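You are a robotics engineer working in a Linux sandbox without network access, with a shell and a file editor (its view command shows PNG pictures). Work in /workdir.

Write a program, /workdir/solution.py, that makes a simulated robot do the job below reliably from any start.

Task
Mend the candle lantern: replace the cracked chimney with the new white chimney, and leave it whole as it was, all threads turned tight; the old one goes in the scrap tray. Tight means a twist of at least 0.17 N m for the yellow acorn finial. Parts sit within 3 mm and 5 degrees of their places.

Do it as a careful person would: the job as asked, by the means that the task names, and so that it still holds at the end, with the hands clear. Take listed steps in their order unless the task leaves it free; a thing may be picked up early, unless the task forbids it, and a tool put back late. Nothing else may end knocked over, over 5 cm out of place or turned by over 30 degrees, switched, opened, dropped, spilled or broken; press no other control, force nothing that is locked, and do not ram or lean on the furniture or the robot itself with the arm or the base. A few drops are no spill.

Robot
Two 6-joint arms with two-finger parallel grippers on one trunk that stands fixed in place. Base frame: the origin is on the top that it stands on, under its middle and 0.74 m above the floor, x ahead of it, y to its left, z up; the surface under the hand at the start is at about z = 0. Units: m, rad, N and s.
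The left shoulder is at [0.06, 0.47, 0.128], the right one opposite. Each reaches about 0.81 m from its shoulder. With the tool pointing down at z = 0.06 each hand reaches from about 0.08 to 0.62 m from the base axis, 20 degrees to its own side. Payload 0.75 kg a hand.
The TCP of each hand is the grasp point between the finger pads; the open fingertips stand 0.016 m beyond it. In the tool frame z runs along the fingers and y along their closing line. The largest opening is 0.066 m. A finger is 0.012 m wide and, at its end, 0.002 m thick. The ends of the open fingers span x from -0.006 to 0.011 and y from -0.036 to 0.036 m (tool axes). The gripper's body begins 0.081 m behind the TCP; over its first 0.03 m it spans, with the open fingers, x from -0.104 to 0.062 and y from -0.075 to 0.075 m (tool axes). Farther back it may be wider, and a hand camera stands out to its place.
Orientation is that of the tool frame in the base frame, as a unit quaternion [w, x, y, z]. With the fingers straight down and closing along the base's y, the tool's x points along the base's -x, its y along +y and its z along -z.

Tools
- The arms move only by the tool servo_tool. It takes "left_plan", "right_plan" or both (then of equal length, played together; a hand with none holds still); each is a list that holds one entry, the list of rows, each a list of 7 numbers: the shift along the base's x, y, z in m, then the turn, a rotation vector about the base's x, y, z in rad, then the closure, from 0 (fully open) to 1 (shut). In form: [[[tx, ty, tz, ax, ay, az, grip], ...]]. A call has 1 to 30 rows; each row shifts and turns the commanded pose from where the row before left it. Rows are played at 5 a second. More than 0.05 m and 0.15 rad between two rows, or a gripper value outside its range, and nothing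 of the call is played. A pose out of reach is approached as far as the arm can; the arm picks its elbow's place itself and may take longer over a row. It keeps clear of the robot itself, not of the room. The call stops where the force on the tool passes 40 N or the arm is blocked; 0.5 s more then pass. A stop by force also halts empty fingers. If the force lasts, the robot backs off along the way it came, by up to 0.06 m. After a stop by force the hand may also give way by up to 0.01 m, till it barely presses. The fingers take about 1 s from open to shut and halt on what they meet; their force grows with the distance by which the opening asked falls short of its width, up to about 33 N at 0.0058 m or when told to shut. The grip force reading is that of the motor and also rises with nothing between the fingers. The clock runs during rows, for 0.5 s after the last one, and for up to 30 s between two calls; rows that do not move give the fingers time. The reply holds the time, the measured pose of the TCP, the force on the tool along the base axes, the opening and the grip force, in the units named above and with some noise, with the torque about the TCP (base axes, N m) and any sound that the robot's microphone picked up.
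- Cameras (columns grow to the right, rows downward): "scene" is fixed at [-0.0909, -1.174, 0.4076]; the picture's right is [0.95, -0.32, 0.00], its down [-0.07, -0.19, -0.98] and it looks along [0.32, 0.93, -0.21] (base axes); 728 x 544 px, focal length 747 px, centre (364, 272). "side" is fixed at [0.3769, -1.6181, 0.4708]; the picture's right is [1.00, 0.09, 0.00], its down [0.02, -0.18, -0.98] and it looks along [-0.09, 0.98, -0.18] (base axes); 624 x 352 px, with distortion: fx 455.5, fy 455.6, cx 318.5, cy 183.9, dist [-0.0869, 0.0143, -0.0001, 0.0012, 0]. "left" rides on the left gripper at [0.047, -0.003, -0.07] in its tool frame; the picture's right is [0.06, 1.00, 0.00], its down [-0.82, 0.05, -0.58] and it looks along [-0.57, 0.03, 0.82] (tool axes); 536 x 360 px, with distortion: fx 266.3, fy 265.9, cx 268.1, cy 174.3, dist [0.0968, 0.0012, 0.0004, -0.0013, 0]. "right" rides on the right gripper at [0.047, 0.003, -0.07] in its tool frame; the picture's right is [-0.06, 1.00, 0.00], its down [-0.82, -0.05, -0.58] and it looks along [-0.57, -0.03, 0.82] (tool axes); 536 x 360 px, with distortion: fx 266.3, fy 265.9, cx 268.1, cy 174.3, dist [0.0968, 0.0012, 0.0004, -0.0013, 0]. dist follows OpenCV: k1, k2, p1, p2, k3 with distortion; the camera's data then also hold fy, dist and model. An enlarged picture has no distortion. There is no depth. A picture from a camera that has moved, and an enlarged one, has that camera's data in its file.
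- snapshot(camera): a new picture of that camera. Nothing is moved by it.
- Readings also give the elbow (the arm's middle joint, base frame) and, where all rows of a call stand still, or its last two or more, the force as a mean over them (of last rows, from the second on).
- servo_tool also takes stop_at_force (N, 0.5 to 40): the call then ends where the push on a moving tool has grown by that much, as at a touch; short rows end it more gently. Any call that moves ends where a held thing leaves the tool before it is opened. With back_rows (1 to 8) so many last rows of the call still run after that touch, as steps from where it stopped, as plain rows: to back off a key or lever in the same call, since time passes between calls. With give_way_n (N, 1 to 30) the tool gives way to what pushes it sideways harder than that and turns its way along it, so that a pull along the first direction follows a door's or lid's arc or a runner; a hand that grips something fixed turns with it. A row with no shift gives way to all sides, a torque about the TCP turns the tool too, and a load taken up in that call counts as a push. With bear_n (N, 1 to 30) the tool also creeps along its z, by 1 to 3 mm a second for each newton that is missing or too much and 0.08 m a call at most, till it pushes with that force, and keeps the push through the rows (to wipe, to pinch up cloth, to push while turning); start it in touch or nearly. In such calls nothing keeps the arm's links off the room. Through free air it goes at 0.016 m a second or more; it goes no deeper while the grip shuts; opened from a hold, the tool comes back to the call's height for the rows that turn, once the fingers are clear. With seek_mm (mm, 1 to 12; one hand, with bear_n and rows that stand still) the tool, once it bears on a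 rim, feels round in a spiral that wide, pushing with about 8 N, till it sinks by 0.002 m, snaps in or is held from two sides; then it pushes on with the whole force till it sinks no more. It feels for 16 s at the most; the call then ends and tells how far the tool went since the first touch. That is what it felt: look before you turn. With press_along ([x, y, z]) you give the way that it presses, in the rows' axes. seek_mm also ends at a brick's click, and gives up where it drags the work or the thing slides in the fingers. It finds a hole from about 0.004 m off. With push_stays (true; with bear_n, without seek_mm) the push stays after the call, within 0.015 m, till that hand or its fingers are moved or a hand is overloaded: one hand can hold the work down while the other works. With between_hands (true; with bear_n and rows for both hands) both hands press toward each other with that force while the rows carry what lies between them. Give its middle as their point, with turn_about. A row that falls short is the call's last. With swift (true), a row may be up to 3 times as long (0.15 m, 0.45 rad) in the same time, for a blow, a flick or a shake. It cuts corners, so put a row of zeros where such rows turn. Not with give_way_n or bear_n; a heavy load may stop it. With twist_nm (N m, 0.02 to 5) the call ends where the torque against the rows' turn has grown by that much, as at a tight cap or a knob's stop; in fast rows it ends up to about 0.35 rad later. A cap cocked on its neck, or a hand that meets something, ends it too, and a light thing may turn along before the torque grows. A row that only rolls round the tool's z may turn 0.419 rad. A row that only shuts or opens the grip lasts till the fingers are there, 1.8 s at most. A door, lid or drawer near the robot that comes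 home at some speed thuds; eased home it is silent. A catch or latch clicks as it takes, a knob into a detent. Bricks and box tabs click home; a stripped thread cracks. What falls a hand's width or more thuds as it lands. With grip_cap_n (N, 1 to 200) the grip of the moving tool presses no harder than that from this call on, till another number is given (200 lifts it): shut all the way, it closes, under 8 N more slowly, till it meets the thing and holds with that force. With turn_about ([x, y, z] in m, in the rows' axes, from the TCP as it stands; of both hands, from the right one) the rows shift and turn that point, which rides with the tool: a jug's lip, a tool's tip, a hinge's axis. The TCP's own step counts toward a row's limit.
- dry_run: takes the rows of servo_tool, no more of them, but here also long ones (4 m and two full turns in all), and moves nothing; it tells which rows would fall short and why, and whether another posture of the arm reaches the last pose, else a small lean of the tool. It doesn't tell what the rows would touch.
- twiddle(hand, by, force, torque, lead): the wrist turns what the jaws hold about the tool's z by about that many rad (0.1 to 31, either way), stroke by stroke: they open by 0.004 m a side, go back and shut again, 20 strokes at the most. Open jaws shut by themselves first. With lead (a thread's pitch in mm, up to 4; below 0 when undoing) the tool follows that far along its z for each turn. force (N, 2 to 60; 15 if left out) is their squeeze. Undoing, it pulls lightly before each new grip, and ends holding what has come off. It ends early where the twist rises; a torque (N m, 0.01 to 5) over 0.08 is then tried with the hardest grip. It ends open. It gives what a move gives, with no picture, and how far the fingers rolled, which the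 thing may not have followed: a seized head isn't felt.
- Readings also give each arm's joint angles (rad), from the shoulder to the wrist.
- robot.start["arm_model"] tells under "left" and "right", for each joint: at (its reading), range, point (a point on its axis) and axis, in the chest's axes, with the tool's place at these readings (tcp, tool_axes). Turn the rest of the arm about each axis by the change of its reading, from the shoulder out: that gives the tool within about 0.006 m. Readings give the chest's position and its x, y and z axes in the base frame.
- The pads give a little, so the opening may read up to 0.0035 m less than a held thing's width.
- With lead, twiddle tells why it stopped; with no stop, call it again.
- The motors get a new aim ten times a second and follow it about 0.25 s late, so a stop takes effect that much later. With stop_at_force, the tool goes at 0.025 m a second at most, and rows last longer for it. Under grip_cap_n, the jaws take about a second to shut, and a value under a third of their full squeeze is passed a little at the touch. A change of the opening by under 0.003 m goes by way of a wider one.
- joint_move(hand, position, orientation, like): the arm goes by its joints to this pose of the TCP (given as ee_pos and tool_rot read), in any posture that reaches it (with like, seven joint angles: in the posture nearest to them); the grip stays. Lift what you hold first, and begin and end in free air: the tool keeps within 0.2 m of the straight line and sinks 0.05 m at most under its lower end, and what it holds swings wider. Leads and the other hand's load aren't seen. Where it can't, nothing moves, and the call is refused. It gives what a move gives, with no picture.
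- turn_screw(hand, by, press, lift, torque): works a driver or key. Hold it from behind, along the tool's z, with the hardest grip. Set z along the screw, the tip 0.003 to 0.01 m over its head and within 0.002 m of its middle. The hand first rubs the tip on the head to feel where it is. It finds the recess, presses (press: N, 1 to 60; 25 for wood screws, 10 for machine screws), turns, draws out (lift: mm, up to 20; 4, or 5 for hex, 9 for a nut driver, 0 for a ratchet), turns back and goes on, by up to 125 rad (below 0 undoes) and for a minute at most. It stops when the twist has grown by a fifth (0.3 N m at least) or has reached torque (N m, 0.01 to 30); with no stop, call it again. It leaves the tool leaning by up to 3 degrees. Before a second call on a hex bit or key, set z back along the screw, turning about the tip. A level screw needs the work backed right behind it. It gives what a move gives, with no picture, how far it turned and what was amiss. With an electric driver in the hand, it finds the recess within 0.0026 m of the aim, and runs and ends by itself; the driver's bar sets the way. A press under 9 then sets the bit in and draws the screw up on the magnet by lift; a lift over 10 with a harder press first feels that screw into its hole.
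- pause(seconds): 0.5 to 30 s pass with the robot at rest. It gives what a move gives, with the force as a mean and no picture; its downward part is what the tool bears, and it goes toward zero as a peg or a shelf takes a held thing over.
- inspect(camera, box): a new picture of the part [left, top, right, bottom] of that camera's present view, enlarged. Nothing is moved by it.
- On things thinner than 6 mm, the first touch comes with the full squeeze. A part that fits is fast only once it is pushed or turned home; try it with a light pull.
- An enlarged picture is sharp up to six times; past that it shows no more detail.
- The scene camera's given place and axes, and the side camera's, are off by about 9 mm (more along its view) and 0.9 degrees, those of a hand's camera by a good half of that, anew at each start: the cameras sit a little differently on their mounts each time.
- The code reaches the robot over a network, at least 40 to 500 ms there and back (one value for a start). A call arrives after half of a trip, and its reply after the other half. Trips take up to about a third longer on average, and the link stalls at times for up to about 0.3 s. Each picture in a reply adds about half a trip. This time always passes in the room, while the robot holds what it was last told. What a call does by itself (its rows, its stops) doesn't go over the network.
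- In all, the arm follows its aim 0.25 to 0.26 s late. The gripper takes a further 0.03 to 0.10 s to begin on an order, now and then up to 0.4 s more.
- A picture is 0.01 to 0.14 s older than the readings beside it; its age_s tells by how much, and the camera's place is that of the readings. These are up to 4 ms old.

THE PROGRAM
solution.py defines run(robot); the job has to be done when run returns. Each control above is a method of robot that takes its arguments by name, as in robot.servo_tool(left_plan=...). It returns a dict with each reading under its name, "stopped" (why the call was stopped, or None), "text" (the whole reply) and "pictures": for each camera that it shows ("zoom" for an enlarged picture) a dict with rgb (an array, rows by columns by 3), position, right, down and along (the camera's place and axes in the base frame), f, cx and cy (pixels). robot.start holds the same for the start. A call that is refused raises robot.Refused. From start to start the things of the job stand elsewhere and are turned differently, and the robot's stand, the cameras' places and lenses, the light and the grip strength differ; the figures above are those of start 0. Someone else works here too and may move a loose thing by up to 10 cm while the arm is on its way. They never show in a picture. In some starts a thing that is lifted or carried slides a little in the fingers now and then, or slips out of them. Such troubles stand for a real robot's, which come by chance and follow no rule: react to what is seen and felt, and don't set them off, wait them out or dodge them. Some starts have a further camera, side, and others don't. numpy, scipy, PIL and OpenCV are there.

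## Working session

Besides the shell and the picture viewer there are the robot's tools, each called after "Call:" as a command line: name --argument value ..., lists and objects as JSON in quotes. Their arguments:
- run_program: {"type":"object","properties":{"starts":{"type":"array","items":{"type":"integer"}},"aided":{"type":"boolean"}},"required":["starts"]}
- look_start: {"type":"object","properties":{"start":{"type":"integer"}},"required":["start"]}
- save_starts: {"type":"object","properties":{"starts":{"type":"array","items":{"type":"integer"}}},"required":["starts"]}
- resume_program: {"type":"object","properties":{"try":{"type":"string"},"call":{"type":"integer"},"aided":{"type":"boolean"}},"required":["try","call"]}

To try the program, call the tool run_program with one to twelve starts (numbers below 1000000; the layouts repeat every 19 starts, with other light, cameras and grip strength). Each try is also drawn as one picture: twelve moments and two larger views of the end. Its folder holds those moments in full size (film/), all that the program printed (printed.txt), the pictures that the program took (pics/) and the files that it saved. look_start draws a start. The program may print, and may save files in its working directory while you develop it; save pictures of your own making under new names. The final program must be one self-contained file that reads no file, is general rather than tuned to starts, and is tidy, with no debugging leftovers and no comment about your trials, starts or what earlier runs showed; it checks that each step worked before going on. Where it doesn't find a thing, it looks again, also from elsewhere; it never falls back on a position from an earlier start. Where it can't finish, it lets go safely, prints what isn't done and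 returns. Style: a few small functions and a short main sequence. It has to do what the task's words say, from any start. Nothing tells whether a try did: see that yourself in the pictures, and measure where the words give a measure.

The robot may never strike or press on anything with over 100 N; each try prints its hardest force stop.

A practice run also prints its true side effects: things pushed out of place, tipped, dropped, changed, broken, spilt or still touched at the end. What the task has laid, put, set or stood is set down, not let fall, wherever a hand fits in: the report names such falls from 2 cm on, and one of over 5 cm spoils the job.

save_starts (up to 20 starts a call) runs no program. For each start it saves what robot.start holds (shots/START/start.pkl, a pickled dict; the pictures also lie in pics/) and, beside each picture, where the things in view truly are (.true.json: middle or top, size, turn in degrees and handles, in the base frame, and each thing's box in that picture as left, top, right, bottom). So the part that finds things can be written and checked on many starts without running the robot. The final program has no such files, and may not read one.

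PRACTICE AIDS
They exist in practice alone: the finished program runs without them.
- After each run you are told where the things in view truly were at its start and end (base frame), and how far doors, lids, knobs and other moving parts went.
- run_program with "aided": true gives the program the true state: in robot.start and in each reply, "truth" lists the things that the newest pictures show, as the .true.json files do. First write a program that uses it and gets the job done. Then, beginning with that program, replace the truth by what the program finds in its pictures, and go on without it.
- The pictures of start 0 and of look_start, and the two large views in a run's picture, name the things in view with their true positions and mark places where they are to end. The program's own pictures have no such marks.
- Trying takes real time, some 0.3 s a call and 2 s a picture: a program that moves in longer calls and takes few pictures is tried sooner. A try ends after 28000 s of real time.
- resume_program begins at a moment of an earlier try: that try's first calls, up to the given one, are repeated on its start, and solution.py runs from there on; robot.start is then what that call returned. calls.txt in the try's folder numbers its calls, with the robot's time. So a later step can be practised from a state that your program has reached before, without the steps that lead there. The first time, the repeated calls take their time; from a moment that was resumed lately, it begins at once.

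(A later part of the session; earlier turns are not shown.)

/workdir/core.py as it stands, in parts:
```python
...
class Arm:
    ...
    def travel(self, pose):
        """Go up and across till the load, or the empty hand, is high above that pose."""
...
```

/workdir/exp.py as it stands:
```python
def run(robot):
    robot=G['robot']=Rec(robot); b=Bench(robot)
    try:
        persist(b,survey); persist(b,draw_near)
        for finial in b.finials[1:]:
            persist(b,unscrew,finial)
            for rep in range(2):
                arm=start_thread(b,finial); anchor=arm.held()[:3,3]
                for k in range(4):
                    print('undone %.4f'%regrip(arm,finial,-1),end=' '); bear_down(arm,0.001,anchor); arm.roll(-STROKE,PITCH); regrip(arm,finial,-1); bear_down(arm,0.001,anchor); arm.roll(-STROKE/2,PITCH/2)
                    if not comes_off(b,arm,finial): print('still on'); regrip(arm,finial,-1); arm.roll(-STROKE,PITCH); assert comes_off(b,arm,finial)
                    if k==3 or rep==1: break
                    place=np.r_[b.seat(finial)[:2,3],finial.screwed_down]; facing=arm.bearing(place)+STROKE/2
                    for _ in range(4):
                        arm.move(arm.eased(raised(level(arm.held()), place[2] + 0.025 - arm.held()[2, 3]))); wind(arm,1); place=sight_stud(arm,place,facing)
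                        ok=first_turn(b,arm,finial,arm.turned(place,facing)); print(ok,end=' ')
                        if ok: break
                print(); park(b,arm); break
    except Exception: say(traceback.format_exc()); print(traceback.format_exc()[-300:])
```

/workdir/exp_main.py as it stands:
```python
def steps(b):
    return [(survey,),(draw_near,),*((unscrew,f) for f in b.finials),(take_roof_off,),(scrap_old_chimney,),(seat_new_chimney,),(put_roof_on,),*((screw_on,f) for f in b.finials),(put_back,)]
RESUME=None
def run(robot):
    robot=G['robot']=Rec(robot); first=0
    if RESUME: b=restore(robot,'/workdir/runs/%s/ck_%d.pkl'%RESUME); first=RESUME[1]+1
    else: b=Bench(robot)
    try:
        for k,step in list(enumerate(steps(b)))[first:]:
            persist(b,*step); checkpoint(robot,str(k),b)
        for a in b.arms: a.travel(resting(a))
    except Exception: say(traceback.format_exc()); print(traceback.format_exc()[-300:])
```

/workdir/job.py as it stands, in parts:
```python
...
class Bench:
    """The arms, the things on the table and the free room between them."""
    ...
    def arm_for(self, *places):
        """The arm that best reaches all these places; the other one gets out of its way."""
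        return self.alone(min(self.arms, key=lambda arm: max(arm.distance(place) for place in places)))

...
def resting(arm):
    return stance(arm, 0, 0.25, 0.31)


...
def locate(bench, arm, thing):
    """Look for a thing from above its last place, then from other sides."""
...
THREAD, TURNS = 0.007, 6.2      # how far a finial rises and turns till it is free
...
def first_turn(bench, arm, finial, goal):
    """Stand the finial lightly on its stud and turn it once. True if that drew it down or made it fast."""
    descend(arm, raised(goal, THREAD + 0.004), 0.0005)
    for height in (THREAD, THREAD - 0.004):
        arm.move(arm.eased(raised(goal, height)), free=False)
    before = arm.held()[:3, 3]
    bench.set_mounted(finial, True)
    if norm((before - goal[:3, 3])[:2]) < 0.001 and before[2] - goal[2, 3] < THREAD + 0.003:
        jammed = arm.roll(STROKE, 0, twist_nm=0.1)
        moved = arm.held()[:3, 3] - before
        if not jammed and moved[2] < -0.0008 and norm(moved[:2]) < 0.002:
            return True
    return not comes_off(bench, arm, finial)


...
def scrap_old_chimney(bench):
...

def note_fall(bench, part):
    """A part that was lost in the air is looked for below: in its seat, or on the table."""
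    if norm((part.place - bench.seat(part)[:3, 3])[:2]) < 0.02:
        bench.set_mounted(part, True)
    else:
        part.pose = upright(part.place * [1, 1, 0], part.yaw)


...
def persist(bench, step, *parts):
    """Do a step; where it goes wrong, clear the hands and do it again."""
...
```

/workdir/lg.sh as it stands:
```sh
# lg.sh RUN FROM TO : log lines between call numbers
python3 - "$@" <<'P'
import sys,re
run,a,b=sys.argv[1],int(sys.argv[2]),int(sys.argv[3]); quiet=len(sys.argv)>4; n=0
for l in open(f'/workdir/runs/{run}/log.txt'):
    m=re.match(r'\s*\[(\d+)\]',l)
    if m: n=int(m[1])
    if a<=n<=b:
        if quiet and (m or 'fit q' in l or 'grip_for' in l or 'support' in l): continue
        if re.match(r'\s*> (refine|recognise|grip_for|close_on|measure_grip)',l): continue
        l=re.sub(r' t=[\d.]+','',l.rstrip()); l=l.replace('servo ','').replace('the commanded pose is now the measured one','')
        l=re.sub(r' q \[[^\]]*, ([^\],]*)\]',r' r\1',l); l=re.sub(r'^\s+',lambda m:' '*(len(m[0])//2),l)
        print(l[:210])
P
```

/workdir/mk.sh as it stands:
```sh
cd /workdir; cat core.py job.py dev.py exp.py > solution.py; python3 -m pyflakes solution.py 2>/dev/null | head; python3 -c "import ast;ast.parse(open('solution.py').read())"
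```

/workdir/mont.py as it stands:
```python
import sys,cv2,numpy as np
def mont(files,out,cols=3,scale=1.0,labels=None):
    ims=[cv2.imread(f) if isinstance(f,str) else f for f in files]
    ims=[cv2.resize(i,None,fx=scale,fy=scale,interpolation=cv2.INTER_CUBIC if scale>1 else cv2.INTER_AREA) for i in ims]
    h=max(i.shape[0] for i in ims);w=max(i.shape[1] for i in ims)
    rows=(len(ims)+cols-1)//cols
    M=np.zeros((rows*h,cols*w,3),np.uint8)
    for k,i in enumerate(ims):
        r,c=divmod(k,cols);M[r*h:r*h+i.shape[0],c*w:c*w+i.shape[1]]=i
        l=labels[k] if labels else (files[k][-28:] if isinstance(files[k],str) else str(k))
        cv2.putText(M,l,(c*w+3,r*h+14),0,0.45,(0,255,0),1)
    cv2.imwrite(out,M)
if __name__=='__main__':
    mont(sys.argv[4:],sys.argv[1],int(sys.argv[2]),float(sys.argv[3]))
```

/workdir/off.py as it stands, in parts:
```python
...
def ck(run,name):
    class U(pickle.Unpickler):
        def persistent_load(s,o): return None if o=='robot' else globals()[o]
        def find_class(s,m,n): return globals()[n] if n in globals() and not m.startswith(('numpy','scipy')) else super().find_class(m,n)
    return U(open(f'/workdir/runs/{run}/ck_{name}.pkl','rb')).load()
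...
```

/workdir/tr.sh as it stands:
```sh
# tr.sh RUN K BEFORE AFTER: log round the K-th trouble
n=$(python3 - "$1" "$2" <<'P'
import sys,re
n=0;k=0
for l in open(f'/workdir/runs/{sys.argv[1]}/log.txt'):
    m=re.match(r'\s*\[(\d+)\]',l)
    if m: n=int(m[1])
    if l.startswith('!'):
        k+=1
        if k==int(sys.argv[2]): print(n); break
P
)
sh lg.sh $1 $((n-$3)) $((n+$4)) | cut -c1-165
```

```bash
cd /workdir && python3 - <<'P'
s=open('job.py').read()
s=s.replace("""< 0.001 and before[2] - goal[2, 3] < THREAD + 0.003:""","""< 0.001 and abs(before[2] - goal[2, 3] - THREAD) < 0.003:""")
s=s.replace('''def note_fall(''','''def last_look(bench):
    """Make sure that the cracked chimney is still in the tray and the lantern stands whole."""
    scrap_old_chimney(bench)
    locate(bench, bench.arm_for(bench.lantern.place), bench.lantern)


def note_fall(''')
open('job.py','w').write(s)
open('main.py','w').write('''

def run(robot):
    bench = Bench(robot)
    steps = [(survey,), (draw_near,), *((unscrew, finial) for finial in bench.finials),
             (take_roof_off,), (scrap_old_chimney,), (seat_new_chimney,), (put_roof_on,),
             *((screw_on, finial) for finial in bench.finials), (put_back,), (last_look,)]
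    with suppress(Trouble):
        while steps:
            persist(bench, *steps[0])
            steps.pop(0)
    for arm in bench.arms:
        with suppress(Trouble):
            arm.travel(resting(arm))
    print('Not done: ' + ', '.join(step[0].__name__ for step in steps) if steps else 'The lantern is mended.')
''')
d=open('dev.py').read()
d=d.replace("(put_back,)]","(put_back,),(last_look,)]")
open('dev.py','w').write(d)
P
cp exp_main.py exp.py; sh mk.sh
```

```text
(no output)
```

Call:
run_program --starts '[56,57,58,59,60,61,68,69,70,71]' --aided true

```text
start 56: the program ran to its end; ended at 2095 s after 964 calls; force stops 0; side effects: none; picture: runs/037_start56/film.png
truly, at the start (base frame, m): black candle lantern middle [0.164, -0.048, 0.084], turned -80.0 degrees; white chimney middle [0.369, -0.093, 0.062], turned 73.0 degrees; round lantern roof middle [0.164, -0.048, 0.189], turned -80.0 degrees; yellow acorn finial middle [0.225, -0.037, 0.175], turned -80.0 degrees; yellow acorn finial middle [0.124, -0.001, 0.175], turned -80.0 degrees; yellow acorn finial middle [0.143, -0.106, 0.175], turned -80.0 degrees; cracked chimney middle [0.164, -0.048, 0.086], turned -80.0 degrees; scrap tray top [0.325, -0.29, 0.004], turned -90.0 degrees; red drilled plinth middle [0.335, 0.4, 0.02], turned -90.0 degrees; woolly sheep body middle [0.405, 0.595, 0.03], turned -90.0 degrees; scrap tray middle [0.325, -0.29, 0.015], turned -90.0 degrees; finished sample sheep middle [0.565, 0.42, 0.097], turned -102.0 degrees; black dowel leg middle [0.249, 0.564, 0.048], turned -90.0 degrees; black dowel leg middle [0.249, 0.616, 0.048], turned -90.0 degrees; wooden crow middle [0.35, 0.224, 0.041], turned -90.0 degrees; black sheep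 head middle [0.26, 0.242, 0.041], turned -90.0 degrees
truly, at the end (base frame, m): black candle lantern middle [0.159, -0.053, 0.084], turned -79.0 degrees; white chimney middle [0.159, -0.053, 0.086], turned 96.0 degrees; round lantern roof middle [0.159, -0.053, 0.189], turned -80.0 degrees; yellow acorn finial middle [0.219, -0.041, 0.175], turned 58.0 degrees; yellow acorn finial middle [0.118, -0.006, 0.175], turned 73.0 degrees; yellow acorn finial middle [0.138, -0.112, 0.175], turned 69.0 degrees; cracked chimney middle [0.323, -0.289, 0.066], turned -115.0 degrees; scrap tray top [0.325, -0.29, 0.004], turned -90.0 degrees; black dowel leg middle [0.249, 0.564, 0.048], turned -90.0 degrees; red drilled plinth middle [0.335, 0.4, 0.02], turned -90.0 degrees; black dowel leg middle [0.249, 0.616, 0.048], turned -90.0 degrees; woolly sheep body middle [0.405, 0.595, 0.03], turned -90.0 degrees; scrap tray middle [0.325, -0.29, 0.015], turned -90.0 degrees; black sheep head middle [0.26, 0.242, 0.041], turned -90.0 degrees; wooden crow middle [0.35, 0.224, 0.041], turned -90.0 degrees; finished sample sheep middle [0.565, 0.42, 0.097], turned -102.0 degrees
screw_on: the finial did not go on its stud

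start 57: the program ran to its end; ended at 1963 s after 1005 calls; force stops 1, the hardest at 40 N; side effects: none; picture: runs/037_start57/film.png
truly, at the start (base frame, m): black candle lantern middle [0.345, 0.047, 0.084], turned -99.0 degrees; white chimney middle [0.312, -0.142, 0.062], turned -135.0 degrees; round lantern roof middle [0.345, 0.047, 0.189], turned -99.0 degrees; yellow acorn finial middle [0.406, 0.037, 0.175], turned -99.0 degrees; yellow acorn finial middle [0.323, 0.105, 0.175], turned -99.0 degrees; yellow acorn finial middle [0.306, -0.001, 0.175], turned -99.0 degrees; cracked chimney middle [0.345, 0.047, 0.086], turned -99.0 degrees; scrap tray top [0.275, -0.29, 0.004], turned -90.0 degrees; wooden crow middle [0.3, 0.224, 0.041], turned -90.0 degrees; black sheep head middle [0.21, 0.242, 0.041], turned -90.0 degrees; scrap tray middle [0.275, -0.29, 0.015], turned -90.0 degrees; leaflet middle [0.583, -0.06, 0.133], turned -90.0 degrees; red drilled plinth middle [0.285, 0.4, 0.02], turned -90.0 degrees
truly, at the end (base frame, m): black candle lantern middle [0.34, 0.053, 0.084], turned -100.0 degrees; white chimney middle [0.341, 0.053, 0.086], turned -102.0 degrees; round lantern roof middle [0.34, 0.053, 0.189], turned -100.0 degrees; yellow acorn finial middle [0.401, 0.043, 0.175], turned 57.0 degrees; yellow acorn finial middle [0.318, 0.111, 0.175], turned 57.0 degrees; yellow acorn finial middle [0.3, 0.006, 0.175], turned 42.0 degrees; cracked chimney middle [0.276, -0.287, 0.066], turned -111.0 degrees; scrap tray top [0.275, -0.29, 0.004], turned -90.0 degrees; black dowel leg middle [0.251, 0.564, 0.048], turned -90.0 degrees; red drilled plinth middle [0.285, 0.4, 0.02], turned -90.0 degrees; black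 dowel leg middle [0.199, 0.564, 0.048], turned -90.0 degrees; black dowel leg middle [0.251, 0.616, 0.048], turned -90.0 degrees; woolly sheep body middle [0.355, 0.595, 0.03], turned -90.0 degrees; black dowel leg middle [0.199, 0.616, 0.048], turned -90.0 degrees; finished sample sheep middle [0.515, 0.42, 0.097], turned -102.0 degrees; wooden crow middle [0.3, 0.224, 0.041], turned -90.0 degrees
seat_new_chimney: the lantern is not where it was
seat_new_chimney: the lantern is not where it was
screw_on: the finial is not where it was
put_back: the left arm did not get through a move: stopped in row 4 (left hand): the force on the tool passed its limit at 40 N (the readings are from after the stop); the commanded pose is now the measured one

start 58: the program ran to its end; ended at 1792 s after 948 calls; force stops 0; side effects: none; picture: runs/037_start58/film.png
truly, at the start (base frame, m): black candle lantern middle [0.337, 0.063, 0.084], turned -99.0 degrees; white chimney middle [0.144, 0.006, 0.062], turned 163.0 degrees; round lantern roof middle [0.337, 0.063, 0.189], turned -99.0 degrees; yellow acorn finial middle [0.398, 0.053, 0.175], turned -99.0 degrees; yellow acorn finial middle [0.315, 0.121, 0.175], turned -99.0 degrees; yellow acorn finial middle [0.297, 0.015, 0.175], turned -99.0 degrees; cracked chimney middle [0.337, 0.063, 0.086], turned -99.0 degrees; scrap tray top [0.275, -0.29, 0.004], turned -90.0 degrees; wooden crow middle [0.3, 0.224, 0.041], turned -90.0 degrees; black sheep head middle [0.21, 0.242, 0.041], turned -90.0 degrees; leaflet middle [0.555, -0.051, 0.133], turned -87.0 degrees; scrap tray middle [0.275, -0.29, 0.015], turned -90.0 degrees; red drilled plinth middle [0.285, 0.4, 0.02], turned -90.0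 degrees; finished sample sheep middle [0.515, 0.42, 0.097], turned -102.0 degrees
truly, at the end (base frame, m): black candle lantern middle [0.335, 0.064, 0.084], turned -100.0 degrees; white chimney middle [0.335, 0.064, 0.086], turned -176.0 degrees; round lantern roof middle [0.335, 0.063, 0.189], turned -100.0 degrees; yellow acorn finial middle [0.397, 0.053, 0.175], turned 55.0 degrees; yellow acorn finial middle [0.314, 0.122, 0.175], turned 55.0 degrees; yellow acorn finial middle [0.296, 0.016, 0.175], turned 47.0 degrees; cracked chimney middle [0.274, -0.289, 0.066], turned -110.0 degrees; scrap tray top [0.275, -0.29, 0.004], turned -90.0 degrees; black dowel leg middle [0.251, 0.564, 0.048], turned -90.0 degrees; red drilled plinth middle [0.285, 0.4, 0.02], turned -90.0 degrees; black dowel leg middle [0.199, 0.564, 0.048], turned -90.0 degrees; black dowel leg middle [0.251, 0.616, 0.048], turned -90.0 degrees; woolly sheep body middle [0.355, 0.595, 0.03], turned -90.0 degrees; black dowel leg middle [0.199, 0.616, 0.048], turned -90.0 degrees; finished sample sheep middle [0.515, 0.42, 0.097], turned -102.0 degrees; scrap tray middle [0.275, -0.29, 0.015], turned -90.0 degrees
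put_roof_on: the roof is not where it was

start 59: the program ran to its end; ended at 1651 s after 891 calls; force stops 0; side effects: none; picture: runs/037_start59/film.png
truly, at the start (base frame, m): black candle lantern middle [0.234, -0.001, 0.084], turned -72.0 degrees; white chimney middle [0.386, 0.05, 0.062], turned 11.0 degrees; round lantern roof middle [0.234, -0.001, 0.189], turned -72.0 degrees; yellow acorn finial middle [0.293, 0.019, 0.175], turned -72.0 degrees; yellow acorn finial middle [0.188, 0.041, 0.175], turned -72.0 degrees; yellow acorn finial middle [0.221, -0.061, 0.175], turned -72.0 degrees; cracked chimney middle [0.234, -0.001, 0.086], turned -72.0 degrees; scrap tray top [0.325, -0.34, 0.004], turned -90.0 degrees; black sheep head middle [0.26, 0.192, 0.041], turned -90.0 degrees; wooden crow middle [0.35, 0.174, 0.041], turned -90.0 degrees; scrap tray middle [0.325, -0.34, 0.015], turned -90.0 degrees; red drilled plinth middle [0.335, 0.35, 0.02], turned -90.0 degrees; leaflet middle [0.601, -0.105, 0.133], turned -94.0 degrees
truly, at the end (base frame, m): black candle lantern middle [0.243, -0.002, 0.084], turned -77.0 degrees; white chimney middle [0.242, -0.003, 0.086], turned -8.0 degrees; round lantern roof middle [0.242, -0.003, 0.189], turned -76.0 degrees; yellow acorn finial middle [0.303, 0.012, 0.175], turned 75.0 degrees; yellow acorn finial middle [0.2, 0.043, 0.175], turned 66.0 degrees; yellow acorn finial middle [0.224, -0.061, 0.175], turned 35.0 degrees; cracked chimney middle [0.326, -0.339, 0.066], turned -123.0 degrees; scrap tray top [0.325, -0.34, 0.004], turned -90.0 degrees; black dowel leg middle [0.301, 0.514, 0.048], turned -90.0 degrees; black dowel leg middle [0.249, 0.514, 0.048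], turned -90.0 degrees; black dowel leg middle [0.301, 0.566, 0.048], turned -90.0 degrees; black dowel leg middle [0.249, 0.566, 0.048], turned -90.0 degrees; woolly sheep body middle [0.405, 0.545, 0.03], turned -90.0 degrees; red drilled plinth middle [0.335, 0.35, 0.02], turned -90.0 degrees; scrap tray middle [0.325, -0.34, 0.015], turned -90.0 degrees; finished sample sheep middle [0.565, 0.37, 0.097], turned -102.0 degrees

start 60: the program ran to its end; ended at 1669 s after 902 calls; force stops 0; side effects: none; picture: runs/037_start60/film.png
truly, at the start (base frame, m): black candle lantern middle [0.224, 0.009, 0.084], turned -80.0 degrees; white chimney middle [0.38, 0.114, 0.062], turned 176.0 degrees; round lantern roof middle [0.224, 0.009, 0.189], turned -80.0 degrees; yellow acorn finial middle [0.285, 0.02, 0.175], turned -80.0 degrees; yellow acorn finial middle [0.184, 0.056, 0.175], turned -80.0 degrees; yellow acorn finial middle [0.203, -0.05, 0.175], turned -80.0 degrees; cracked chimney middle [0.224, 0.009, 0.086], turned -80.0 degrees; scrap tray top [0.325, -0.29, 0.004], turned -90.0 degrees; black sheep head middle [0.26, 0.242, 0.041], turned -90.0 degrees; wooden crow middle [0.35, 0.224, 0.041], turned -90.0 degrees; scrap tray middle [0.325, -0.29, 0.015], turned -90.0 degrees; leaflet middle [0.591, 0.033, 0.133], turned -87.0 degrees; red drilled plinth middle [0.335, 0.4, 0.02], turned -90.0 degrees
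truly, at the end (base frame, m): black candle lantern middle [0.239, 0.004, 0.084], turned -79.0 degrees; white chimney middle [0.24, 0.004, 0.086], turned 154.0 degrees; round lantern roof middle [0.239, 0.004, 0.189], turned -79.0 degrees; yellow acorn finial middle [0.3, 0.016, 0.175], turned 77.0 degrees; yellow acorn finial middle [0.199, 0.051, 0.175], turned 65.0 degrees; yellow acorn finial middle [0.219, -0.054, 0.175], turned 59.0 degrees; cracked chimney middle [0.325, -0.291, 0.066], turned -116.0 degrees; scrap tray top [0.325, -0.29, 0.004], turned -90.0 degrees; black dowel leg middle [0.301, 0.564, 0.048], turned -90.0 degrees; black dowel leg middle [0.249, 0.564, 0.048], turned -90.0 degrees; red drilled plinth middle [0.335, 0.4, 0.02], turned -90.0 degrees; black dowel leg middle [0.301, 0.616, 0.048], turned -90.0 degrees; woolly sheep body middle [0.405, 0.595, 0.03], turned -90.0 degrees; scrap tray middle [0.325, -0.29, 0.015], turned -90.0 degrees; black sheep head middle [0.26, 0.242, 0.041], turned -90.0 degrees; wooden crow middle [0.35, 0.224, 0.041], turned -90.0 degrees

start 61: the program ran to its end; ended at 2000 s after 865 calls; force stops 0; side effects: none; picture: runs/037_start61/film.png
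truly, at the start (base frame, m): black candle lantern middle [0.167, -0.039, 0.084], turned -75.0 degrees; white chimney middle [0.182, -0.23, 0.062], turned 163.0 degrees; round lantern roof middle [0.167, -0.039, 0.189], turned -75.0 degrees; yellow acorn finial middle [0.227, -0.023, 0.175], turned -75.0 degrees; yellow acorn finial middle [0.123, 0.005, 0.175], turned -75.0 degrees; yellow acorn finial middle [0.151, -0.099, 0.175], turned -75.0 degrees; cracked chimney middle [0.167, -0.039, 0.086], turned -75.0 degrees; scrap tray top [0.397, -0.143, 0.004], turned 7.0 degrees; black dowel leg middle [0.301, 0.514, 0.048], turned -90.0 degrees; woolly sheep body middle [0.405, 0.545, 0.03], turned -90.0 degrees; black dowel leg middle [0.301, 0.566, 0.048], turned -90.0 degrees; black dowel leg middle [0.249, 0.514, 0.048], turned -90.0 degrees; black dowel leg middle [0.249, 0.566, 0.048], turned -90.0 degrees; red drilled plinth middle [0.335, 0.35, 0.02], turned -90.0 degrees; finished sample sheep middle [0.565, 0.37, 0.097], turned -102.0 degrees; scrap tray middle [0.397, -0.143, 0.015], turned 7.0 degrees
truly, at the end (base frame, m): black candle lantern middle [0.159, -0.044, 0.084], turned -74.0 degrees; white chimney middle [0.16, -0.043, 0.086], turned 179.0 degrees; round lantern roof middle [0.16, -0.043, 0.189], turned -74.0 degrees; yellow acorn finial middle [0.219, -0.027, 0.175], turned 62.0 degrees; yellow acorn finial middle [0.114, -0.001, 0.175], turned 61.0 degrees; yellow acorn finial middle [0.144, -0.104, 0.175], turned 68.0 degrees; cracked chimney middle [0.396, -0.142, 0.066], turned -105.0 degrees; scrap tray top [0.397, -0.143, 0.004], turned 7.0 degrees; black dowel leg middle [0.301, 0.514, 0.048], turned -90.0 degrees; black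 dowel leg middle [0.249, 0.514, 0.048], turned -90.0 degrees; black dowel leg middle [0.301, 0.566, 0.048], turned -90.0 degrees; black dowel leg middle [0.249, 0.566, 0.048], turned -90.0 degrees; woolly sheep body middle [0.405, 0.545, 0.03], turned -90.0 degrees; red drilled plinth middle [0.335, 0.35, 0.02], turned -90.0 degrees; finished sample sheep middle [0.565, 0.37, 0.097], turned -102.0 degrees; black sheep head middle [0.26, 0.192, 0.041], turned -90.0 degrees

start 68: the program ran to its end; ended at 2050 s after 1006 calls; force stops 0; side effects: none; picture: runs/037_start68/film.png
truly, at the start (base frame, m): black candle lantern middle [0.192, 0.007, 0.084], turned -99.0 degrees; white chimney middle [0.402, -0.21, 0.062], turned -94.0 degrees; round lantern roof middle [0.192, 0.007, 0.189], turned -99.0 degrees; yellow acorn finial middle [0.253, -0.002, 0.175], turned -99.0 degrees; yellow acorn finial middle [0.169, 0.065, 0.175], turned -99.0 degrees; yellow acorn finial middle [0.153, -0.041, 0.175], turned -99.0 degrees; cracked chimney middle [0.192, 0.007, 0.086], turned -99.0 degrees; scrap tray top [0.265, -0.217, 0.004], turned 172.0 degrees; black sheep head middle [0.26, 0.192, 0.041], turned -90.0 degrees; wooden crow middle [0.35, 0.174, 0.041], turned -90.0 degrees; scrap tray middle [0.265, -0.217, 0.015], turned 172.0 degrees; red drilled plinth middle [0.335, 0.35, 0.02], turned -90.0 degrees; leaflet middle [0.614, -0.21, 0.133], turned -86.0 degrees
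truly, at the end (base frame, m): black candle lantern middle [0.19, 0.009, 0.084], turned -101.0 degrees; white chimney middle [0.189, 0.009, 0.086], turned -59.0 degrees; round lantern roof middle [0.19, 0.009, 0.189], turned -101.0 degrees; yellow acorn finial middle [0.25, -0.003, 0.175], turned 52.0 degrees; yellow acorn finial middle [0.169, 0.067, 0.175], turned 35.0 degrees; yellow acorn finial middle [0.149, -0.038, 0.175], turned 37.0 degrees; cracked chimney middle [0.265, -0.216, 0.066], turned -97.0 degrees; scrap tray top [0.265, -0.217, 0.004], turned 172.0 degrees; black dowel leg middle [0.301, 0.514, 0.048], turned -90.0 degrees; black dowel leg middle [0.249, 0.514, 0.048], turned -90.0 degrees; black dowel leg middle [0.301, 0.566, 0.048], turned -90.0 degrees; black dowel leg middle [0.249, 0.566, 0.048], turned -90.0 degrees; woolly sheep body middle [0.405, 0.545, 0.03], turned -90.0 degrees; red drilled plinth middle [0.335, 0.35, 0.02], turned -90.0 degrees; finished sample sheep middle [0.565, 0.37, 0.097], turned -102.0 degrees; black sheep head middle [0.26, 0.192, 0.041], turned -90.0 degrees
scrap_old_chimney: the cracked chimney slipped from the right hand
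screw_on: the finial did not go on its stud

start 69: the program ran to its end; ended at 1646 s after 905 calls; force stops 0; side effects: none; picture: runs/037_start69/film.png
truly, at the start (base frame, m): black candle lantern middle [0.179, -0.088, 0.084], turned -143.0 degrees; white chimney middle [0.428, -0.126, 0.062], turned -58.0 degrees; round lantern roof middle [0.179, -0.088, 0.189], turned -143.0 degrees; yellow acorn finial middle [0.216, -0.138, 0.175], turned -143.0 degrees; yellow acorn finial middle [0.203, -0.031, 0.175], turned -143.0 degrees; yellow acorn finial middle [0.117, -0.096, 0.175], turned -143.0 degrees; cracked chimney middle [0.179, -0.088, 0.086], turned -143.0 degrees; scrap tray top [0.325, -0.34, 0.004], turned -90.0 degrees; black dowel leg middle [0.301, 0.514, 0.048], turned -90.0 degrees; woolly sheep body middle [0.405, 0.545, 0.03], turned -90.0 degrees; black dowel leg middle [0.301, 0.566, 0.048], turned -90.0 degrees; black dowel leg middle [0.249, 0.514, 0.048], turned -90.0 degrees; scrap tray middle [0.325, -0.34, 0.015], turned -90.0 degrees; black dowel leg middle [0.249, 0.566, 0.048], turned -90.0 degrees; red drilled plinth middle [0.335, 0.35, 0.02], turned -90.0 degrees; finished sample sheep middle [0.565, 0.37, 0.097], turned -102.0 degrees
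truly, at the end (base frame, m): black candle lantern middle [0.181, -0.086, 0.084], turned -139.0 degrees; white chimney middle [0.181, -0.086, 0.086], turned -34.0 degrees; round lantern roof middle [0.181, -0.087, 0.189], turned -138.0 degrees; yellow acorn finial middle [0.222, -0.133, 0.175], turned -9.0 degrees; yellow acorn finial middle [0.201, -0.028, 0.175], turned 2.0 degrees; yellow acorn finial middle [0.121, -0.098, 0.175], turned 11.0 degrees; cracked chimney middle [0.324, -0.339, 0.066], turned 176.0 degrees; scrap tray top [0.325, -0.34, 0.004], turned -90.0 degrees; black dowel leg middle [0.301, 0.514, 0.048], turned -90.0 degrees; black dowel leg middle [0.249, 0.514, 0.048], turned -90.0 degrees; black dowel leg middle [0.301, 0.566, 0.048], turned -90.0 degrees; black dowel leg middle [0.249, 0.566, 0.048], turned -90.0 degrees; woolly sheep body middle [0.405, 0.545, 0.03], turned -90.0 degrees; red drilled plinth middle [0.335, 0.35, 0.02], turned -90.0 degrees; scrap tray middle [0.325, -0.34, 0.015], turned -90.0 degrees; finished sample sheep middle [0.565, 0.37, 0.097], turned -102.0 degrees
survey: the left camera does not show its fingers clearly
seat_new_chimney: the white chimney has slid in the fingers

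start 70: the program ran to its end; ended at 1771 s after 939 calls; force stops 0; side effects: none; picture: runs/037_start70/film.png
truly, at the start (base frame, m): black candle lantern middle [0.222, 0.013, 0.084], turned -68.0 degrees; white chimney middle [0.398, -0.121, 0.062], turned 90.0 degrees; round lantern roof middle [0.222, 0.013, 0.189], turned -68.0 degrees; yellow acorn finial middle [0.279, 0.037, 0.175], turned -68.0 degrees; yellow acorn finial middle [0.173, 0.051, 0.175], turned -68.0 degrees; yellow acorn finial middle [0.214, -0.048, 0.175], turned -68.0 degrees; cracked chimney middle [0.222, 0.013, 0.086], turned -68.0 degrees; scrap tray top [0.275, -0.29, 0.004], turned -90.0 degrees; wooden crow middle [0.3, 0.224, 0.041], turned -90.0 degrees; black sheep head middle [0.21, 0.242, 0.041], turned -90.0 degrees; scrap tray middle [0.275, -0.29, 0.015], turned -90.0 degrees; leaflet middle [0.571, -0.063, 0.133], turned -91.0 degrees; red drilled plinth middle [0.285, 0.4, 0.02], turned -90.0 degrees
truly, at the end (base frame, m): black candle lantern middle [0.231, 0.016, 0.084], turned -74.0 degrees; white chimney middle [0.231, 0.017, 0.086], turned 113.0 degrees; round lantern roof middle [0.23, 0.016, 0.189], turned -73.0 degrees; yellow acorn finial middle [0.29, 0.034, 0.175], turned 76.0 degrees; yellow acorn finial middle [0.186, 0.059, 0.175], turned 68.0 degrees; yellow acorn finial middle [0.216, -0.044, 0.175], turned 94.0 degrees; cracked chimney middle [0.274, -0.289, 0.066], turned -110.0 degrees; scrap tray top [0.275, -0.29, 0.004], turned -90.0 degrees; black dowel leg middle [0.251, 0.564, 0.048], turned -90.0 degrees; black dowel leg middle [0.199, 0.564, 0.048], turned -90.0 degrees; red drilled plinth middle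 [0.285, 0.4, 0.02], turned -90.0 degrees; black dowel leg middle [0.251, 0.616, 0.048], turned -90.0 degrees; woolly sheep body middle [0.355, 0.595, 0.03], turned -90.0 degrees; finished sample sheep middle [0.515, 0.42, 0.097], turned -102.0 degrees; scrap tray middle [0.275, -0.29, 0.015], turned -90.0 degrees; black sheep head middle [0.21, 0.242, 0.041], turned -90.0 degrees
screw_on: the finial did not go on its stud

start 71: the program ran to its end; ended at 1783 s after 897 calls; force stops 0; side effects: none; picture: runs/037_start71/film.png
truly, at the start (base frame, m): black candle lantern middle [0.259, -0.071, 0.084], turned -107.0 degrees; white chimney middle [0.436, -0.043, 0.062], turned 113.0 degrees; round lantern roof middle [0.259, -0.071, 0.189], turned -107.0 degrees; yellow acorn finial middle [0.319, -0.089, 0.175], turned -107.0 degrees; yellow acorn finial middle [0.245, -0.011, 0.175], turned -107.0 degrees; yellow acorn finial middle [0.214, -0.114, 0.175], turned -107.0 degrees; cracked chimney middle [0.259, -0.071, 0.086], turned -107.0 degrees; scrap tray top [0.294, -0.337, 0.004], turned 105.0 degrees; black dowel leg middle [0.301, 0.464, 0.048], turned -90.0 degrees; woolly sheep body middle [0.405, 0.495, 0.03], turned -90.0 degrees; black dowel leg middle [0.301, 0.516, 0.048], turned -90.0 degrees; black dowel leg middle [0.249, 0.464, 0.048], turned -90.0 degrees; black dowel leg middle [0.249, 0.516, 0.048], turned -90.0 degrees; scrap tray middle [0.294, -0.337, 0.015], turned 105.0 degrees; red drilled plinth middle [0.335, 0.3, 0.02], turned -90.0 degrees; finished sample sheep middle [0.565, 0.32, 0.097], turned -102.0 degrees
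truly, at the end (base frame, m): black candle lantern middle [0.253, -0.069, 0.084], turned -102.0 degrees; white chimney middle [0.253, -0.068, 0.086], turned 126.0 degrees; round lantern roof middle [0.253, -0.069, 0.189], turned -102.0 degrees; yellow acorn finial middle [0.314, -0.082, 0.175], turned 45.0 degrees; yellow acorn finial middle [0.234, -0.01, 0.175], turned 41.0 degrees; yellow acorn finial middle [0.212, -0.115, 0.175], turned 26.0 degrees; cracked chimney middle [0.292, -0.339, 0.066], turned -121.0 degrees; scrap tray top [0.294, -0.337, 0.004], turned 105.0 degrees; black dowel leg middle [0.301, 0.464, 0.048], turned -90.0 degrees; black dowel leg middle [0.301, 0.516, 0.048], turned -90.0 degrees; black dowel leg middle [0.249, 0.464, 0.048], turned -90.0 degrees; black dowel leg middle [0.249, 0.516, 0.048], turned -90.0 degrees; woolly sheep body middle [0.405, 0.495, 0.03], turned -90.0 degrees; scrap tray middle [0.294, -0.337, 0.015], turned 105.0 degrees; red drilled plinth middle [0.335, 0.3, 0.02], turned -90.0 degrees; finished sample sheep middle [0.565, 0.32, 0.097], turned -102.0 degrees
```

```bash
cd /workdir; grep -n "^!" runs/037_start57/log.txt; sh tr.sh 037_start57 4 22 14
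```

```text
901:! seat_new_chimney TROUBLE the lantern is not where it was
980:! seat_new_chimney TROUBLE the lantern is not where it was
1606:! screw_on TROUBLE the finial is not where it was
1848:! put_back TROUBLE the left arm did not get through a move: stopped in row 4 (left hand): the force on the tool passed its limit at 40 N (the readings are from after the stop); the commanded pose is now the measured one
    [970] joint l  p [0.2721, 0.0332, 0.1842] r2.627 F [0.3, -0.2, 0.4] Tz -0.02 w 0.0234 32.8
    [971] l  p [0.2721, 0.0332, 0.1842] r2.627 F [-0.1, 0.6, 0.2] Tz -0.01 w 0.0234 33.3
    [972] l  p [0.2722, 0.0333, 0.1842] r2.627 F [-0.1, 0.9, -1.4] Tz -0.01 w 0.0364 0.1
    [973] l  p [0.2716, 0.0336, 0.2264] r2.627 F [-4.6, 8.3, -5.8] Tz 0.02 w 0.0364 0.0
    [974] l  p [0.2719, 0.0335, 0.2655] r2.627 F [-5.7, 10.1, -5.8] Tz 0.03 w 0.0364 0.0
CHECKPOINT 11 974
> put_back  n=974
 > carry_lantern  p[348.5  50.2   0. ] tilt[ 0. -0.] yaw-98.6 n=974
  > locate  left lantern n=974
    [975] l  p [0.2717, 0.0329, 0.2638] r2.627 F [3.9, -7.0, 4.3] Tz 0.03 w 0.066 0.1
    [976] l  p [0.2828, 0.1291, 0.2652] r0.086 F [2.4, -4.1, -0.1] Tz 0.02 w 0.066 0.0
    [977] l  p [0.2831, 0.1318, 0.2648] r-0.002 F [5.0, -7.8, 3.7] Tz 0.02 w 0.066 0.1
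    [978] joint l  p [0.2832, 0.1317, 0.2645] r-0.002 F [5.7, -8.0, 4.0] Tz 0.0 w 0.066 0.1
    fit q=0.82 p[316.1  84.2   0.6] tilt[0.1 0.1] yaw-98.5 pic 979
   < recognise True p[316.1  84.2   0.6] tilt[0.1 0.1] yaw-98.5 TRUE [0.313, 0.082] z0.0 tilt0 yaw-99.0
  < grip_for p[  3.   0. 226.] tilt[0. 0.] yaw180.0
  > grasp left lantern p[  3.   0. 226.] tilt[0. 0.] yaw180.0 n=979
   > hover left lantern p[  3.   0. 226.] tilt[0. 0.] yaw180.0 n=979
    [980] l  p [0.3097, 0.0772, 0.2659] r-0.724 F [-6.2, 8.5, -5.2] Tz -0.04 w 0.066 0.0
    [981] joint l  p [0.3097, 0.077, 0.2659] r-0.724 F [-2.0, 1.1, -0.6] Tz -0.02 w 0.066 0.0
    [982] l  p [0.3114, 0.0763, 0.2503] r-0.726 F [5.9, -11.1, 4.6] Tz -0.01 w 0.066 0.1
    fit q=0.81 p[315.4  85.4   0.1] tilt[ 0.2 -0.1] yaw-98.5 pic 983
    < refine  p[315.4  85.4   0.1] tilt[ 0.2 -0.1] yaw-98.5 TRUE [0.313, 0.082] z0.0 tilt0 yaw-99.0
    [984] l  p [0.312, 0.0771, 0.2502] r-0.726 F [5.5, -10.5, 3.8] Tz 0.05 w 0.0299 0.1
    [985] l  p [0.3113, 0.078, 0.2508] r-0.726 F [6.4, -10.9, 4.0] Tz 0.02 w 0.0299 0.0
   settle True 1 [-1.2  0.7  2.4 -4.1 -0.7 -2.3]
    [986] l  p [0.3102, 0.0793, 0.2259] r-0.726 F [6.2, -10.4, 3.8] Tz 0.02 w 0.0299 0.1
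   settle True 1 [-0.1 -0.6  0.3 -5.  -3.4 -2.2]
    [987] l  p [0.3104, 0.0796, 0.226] r-0.731 F [3.0, -3.7, -0.1] Tz 0.02 w 0.0033 32.8
    [988] l  p [0.3093, 0.0805, 0.2348] r-0.73 F [-6.5, 10.3, -13.2] Tz -0.04 w 0.0033 33.1
   settle True 1 [ 0.5 -0.3  3.2 -7.  -6.1 -0.1]
    [989] l  p [0.3397, 0.0469, 0.236] r-0.75 F [-8.1, 12.2, -13.3] Tz 0.01 w 0.0033 33.0
  > lower left p[348.5  50.2   0. ] tilt[ 0. -0.] yaw-98.6 0.0120 n=989
   > descend left p[348.5  50.2  12. ] tilt[0. 0.] yaw-98.6 0.0030 n=989
    [990] l  p [0.3399, 0.047, 0.2258] r-0.749 F [19.1, -29.4, 3.1] Tz 0.0 w 0.0033 33.2
    [991] l  p [0.3406, 0.0489, 0.2259] r-0.75 F [-7.4, 11.7, -8.6] Tz -0.01 w 0.0033 33.2 STOP stopped in row 4 (left hand): the force on the tool passed its limit 
    [992] joint l  p [0.3405, 0.0491, 0.2259] r-0.75 F [-0.7, -1.5, -11.4] Tz -0.02 w 0.0033 33.0
   ! descend TROUBLE the left arm did not get through a move: stopped in row 4 (left hand): the force on the tool passed its limit at 40 N (the readings are from aft
  ! lower TROUBLE the left arm did not get through a move: stopped in row 4 (left hand): the force on the tool passed its limit at 40 N (the readings are from after 
 ! carry_lantern TROUBLE the left arm did not get through a move: stopped in row 4 (left hand): the force on the tool passed its limit at 40 N (the readings are from
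! put_back TROUBLE the left arm did not get through a move: stopped in row 4 (left hand): the force on the tool passed its limit at 40 N (the readings are from after
> clear_hands  n=992
 > lower left p[345.  56.   0.] tilt[0. 0.] yaw-98.6 0.0020 n=992
  > descend left p[345.  56.   2.] tilt[0. 0.] yaw-98.6 0.0030 n=992
    [993] l  p [0.3392, 0.0516, 0.2374] r-0.75 F [2.9, -3.5, -10.5] Tz 0.03 w 0.0033 33.0
   settle True 1 [-0.  -1.1 -0.5  4.1  3.5 -0.5]
    [994] l  p [0.3395, 0.0509, 0.2351] r-0.75 F [4.3, -4.7, -5.4] Tz 0.0 w 0.0033 32.8
    [995] l  p [0.3397, 0.0507, 0.2318] r-0.75 F [9.3, -14.3, -1.2] Tz -0.02 w 0.0033 32.6
    [996] l  p [0.339, 0.0506, 0.2298] r-0.75 F [11.2, -15.7, -0.9] Tz 0.0 w 0.0033 32.7
  < descend  [ 0.5 -0.1 -1.9]
    [997] l  p [0.3386, 0.051, 0.2259] r-0.749 F [10.6, -15.5, -0.5] Tz 0.06 w 0.0033 32.8
     support -4.7 z -0.1
    [998] l  p [0.3385, 0.0507, 0.2257] r-0.749 F [6.6, -9.9, 6.5] Tz 0.02 w 0.0031 32.6
     support 3.5 z -0.2
 < lower -0.0002
    [999] l  p [0.3382, 0.051, 0.2259] r-0.749 F [11.4, -15.3, 1.7] Tz 0.0 w 0.0031 32.8
    [1000] l  p [0.3378, 0.0511, 0.2315] r-0.749 F [2.2, -2.8, -2.9] Tz -0.03 w 0.0302 0.1
    [1001] l  p [0.3353, 0.0547, 0.2827] r-0.749 F [-7.3, 10.4, -6.8] Tz -0.01 w 0.0302 0.1
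> put_back  n=1001
CHECKPOINT 12 1001
    [1002] l  p [0.336, 0.0536, 0.3065] r-0.749 F [8.7, -12.5, 7.8] Tz -0.05 w 0.0302 0.1
    [1003] l  p [0.3092, 0.4664, 0.3144] r0.005 F [5.2, -0.4, 2.7] Tz 0.01 w 0.0302 0.0
    [1004] l  p [0.3087, 0.4666, 0.3144] r0.005 F [4.4, -0.7, 1.0] Tz 0.03 w 0.0302 0.0
    [1005] joint l  p [0.3087, 0.467, 0.3144] r0.005 F [4.5, -0.2, 3.5] Tz 0.0 w 0.0302 0.1
```

View /workdir/runs/037_start57/film.png

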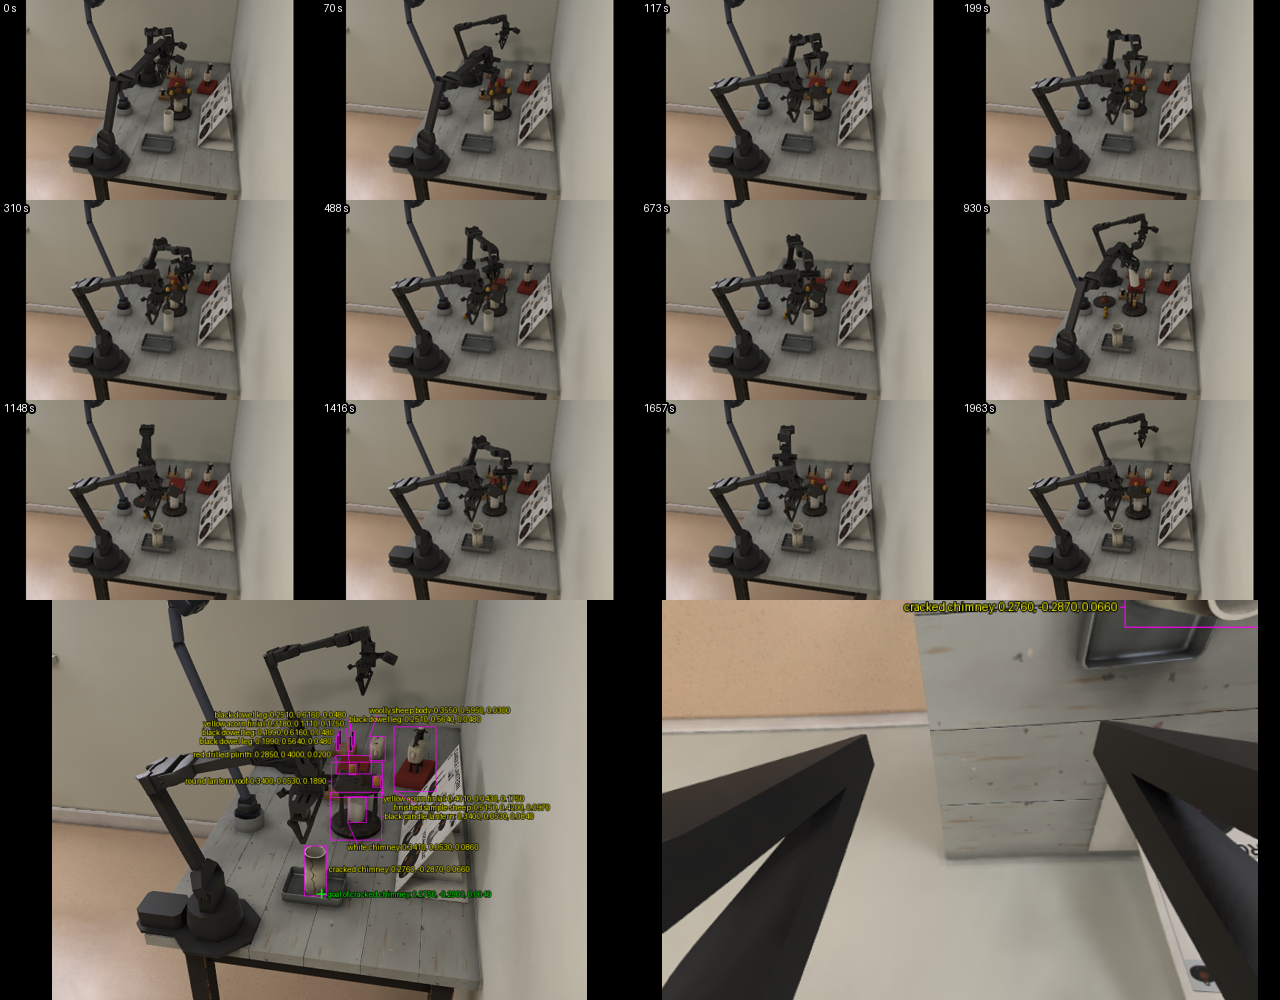

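```bash
cd /workdir && awk '$1>=986 && $1<=998' runs/037_start57/plays.txt | python3 -c "
import sys,numpy as np
np.set_printoptions(precision=3,suppress=True,linewidth=200)
for l in sys.stdin:
    v=np.array(l.split(),float); print(int(v[0]),'aim',v[3:9],'q',v[9:15],'droop',v[15:21],'tau',v[21:27].round(1))
"; sed -n '989,992p' runs/037_start57/calls.txt | cut -c1-900; python3 - <<'P'
import sys; sys.path.insert(0,'/workdir')
from off import *
n,b=ck('037_start57',11)
for a in b.arms: print(a.limits, a.offsets)
P
```

```text
986 aim [ 1.     0.351  1.045  0.011  1.709 -0.73 ] q [ 0.997  0.385  1.046  0.009  1.715 -0.726] droop [ 0.001 -0.02  -0.011  0.001  0.005 -0.001] tau [ 0.2 -0.4 -2.9  0.  -2.3  0. ]
987 aim [ 1.     0.351  1.045  0.011  1.709 -0.73 ] q [ 0.997  0.384  1.046  0.009  1.715 -0.731] droop [ 0.002 -0.024 -0.007  0.001 -0.002 -0.002] tau [-0.3  0.4 -0.8 -0.1 -1.   0. ]
988 aim [ 1.     0.372  0.99   0.008  1.754 -0.731] q [ 0.998  0.39   1.009  0.009  1.753 -0.73 ] droop [ 0.002 -0.024 -0.007  0.001 -0.002 -0.002] tau [ 0.   4.6  5.5 -0.   2.2 -0. ]
989 aim [ 0.981  0.589  0.622  0.007  1.882 -0.754] q [ 0.985  0.616  0.624  0.005  1.893 -0.75 ] droop [ 0.002 -0.026 -0.01   0.    -0.002 -0.002] tau [0.  5.  5.1 0.  2.7 0. ]
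990 aim [ 0.978  0.526  0.672  0.012  1.854 -0.748] q [ 0.983  0.609  0.673  0.009  1.863 -0.749] droop [-0.001 -0.038  0.004  0.003 -0.014 -0.001] tau [ 0.2  2.  -4.7 -0.  -6.8  0. ]
992 aim [ 0.977  0.551  0.669  0.011  1.861 -0.751] q [ 0.98   0.608  0.675  0.009  1.868 -0.75 ] droop [-0.002 -0.059 -0.002  0.002 -0.009 -0.001] tau [ 0.7  5.7  3.   0.3 -0.3 -0. ]
993 aim [ 0.979  0.542  0.63   0.008  1.891 -0.749] q [ 0.98   0.594  0.659  0.007  1.884 -0.75 ] droop [-0.002 -0.059 -0.002  0.002 -0.009 -0.001] tau [-0.3  5.6  2.3 -0.1 -1.1  0. ]
994 aim [ 0.98   0.558  0.653  0.011  1.877 -0.749] q [ 0.979  0.594  0.668  0.009  1.875 -0.75 ] droop [-0.002 -0.051 -0.015  0.002 -0.001 -0.001] tau [-0.5  3.4  0.9 -0.2 -1.2  0. ]
995 aim [ 0.981  0.543  0.671  0.008  1.865 -0.749] q [ 0.981  0.593  0.68   0.005  1.867 -0.75 ] droop [-0.001 -0.048 -0.019  0.002  0.003 -0.   ] tau [ 0.1  2.6 -1.4  0.1 -3.2 -0. ]
996 aim [ 0.98   0.53   0.693  0.013  1.85  -0.748] q [ 0.98   0.591  0.69   0.009  1.862 -0.75 ] droop [-0.001 -0.048 -0.017  0.003  0.002  0.   ] tau [-0.3  2.6 -1.8 -0.2 -3.7  0. ]
997 aim [ 0.98   0.52   0.727  0.01   1.825 -0.748] q [ 0.98   0.571  0.739  0.01   1.825 -0.749] droop [-0.001 -0.05  -0.009  0.003 -0.004  0.001] tau [-0.2  2.4 -1.9 -0.1 -3.5  0.1]
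998 aim [ 0.98   0.534  0.752  0.009  1.806 -0.749] q [ 0.981  0.557  0.764  0.01   1.802 -0.749] droop [-0.001 -0.05  -0.009  0.003 -0.004  0.001] tau [-0.  -1.8 -3.1 -0.  -2.1  0. ]
989 1933.2 s servo_tool
990 1934.7 s servo_tool
991 1936.3 s servo_tool
992 1937.3 s joint_move
[[-3.054  3.054]
 [-1.815  1.222]
 [ 0.325  3.107]
 [-3.054  3.054]
 [-1.833  2.159]
 [-3.034  3.034]] [-0.009  0.    -0.    -0.009  0.003 -0.004]
[[-3.054  3.054]
 [-1.815  1.222]
 [ 0.325  3.107]
 [-3.054  3.054]
 [-1.833  2.159]
 [-3.034  3.034]] [-0.004 -0.    -0.001  0.022 -0.032 -0.065]
```

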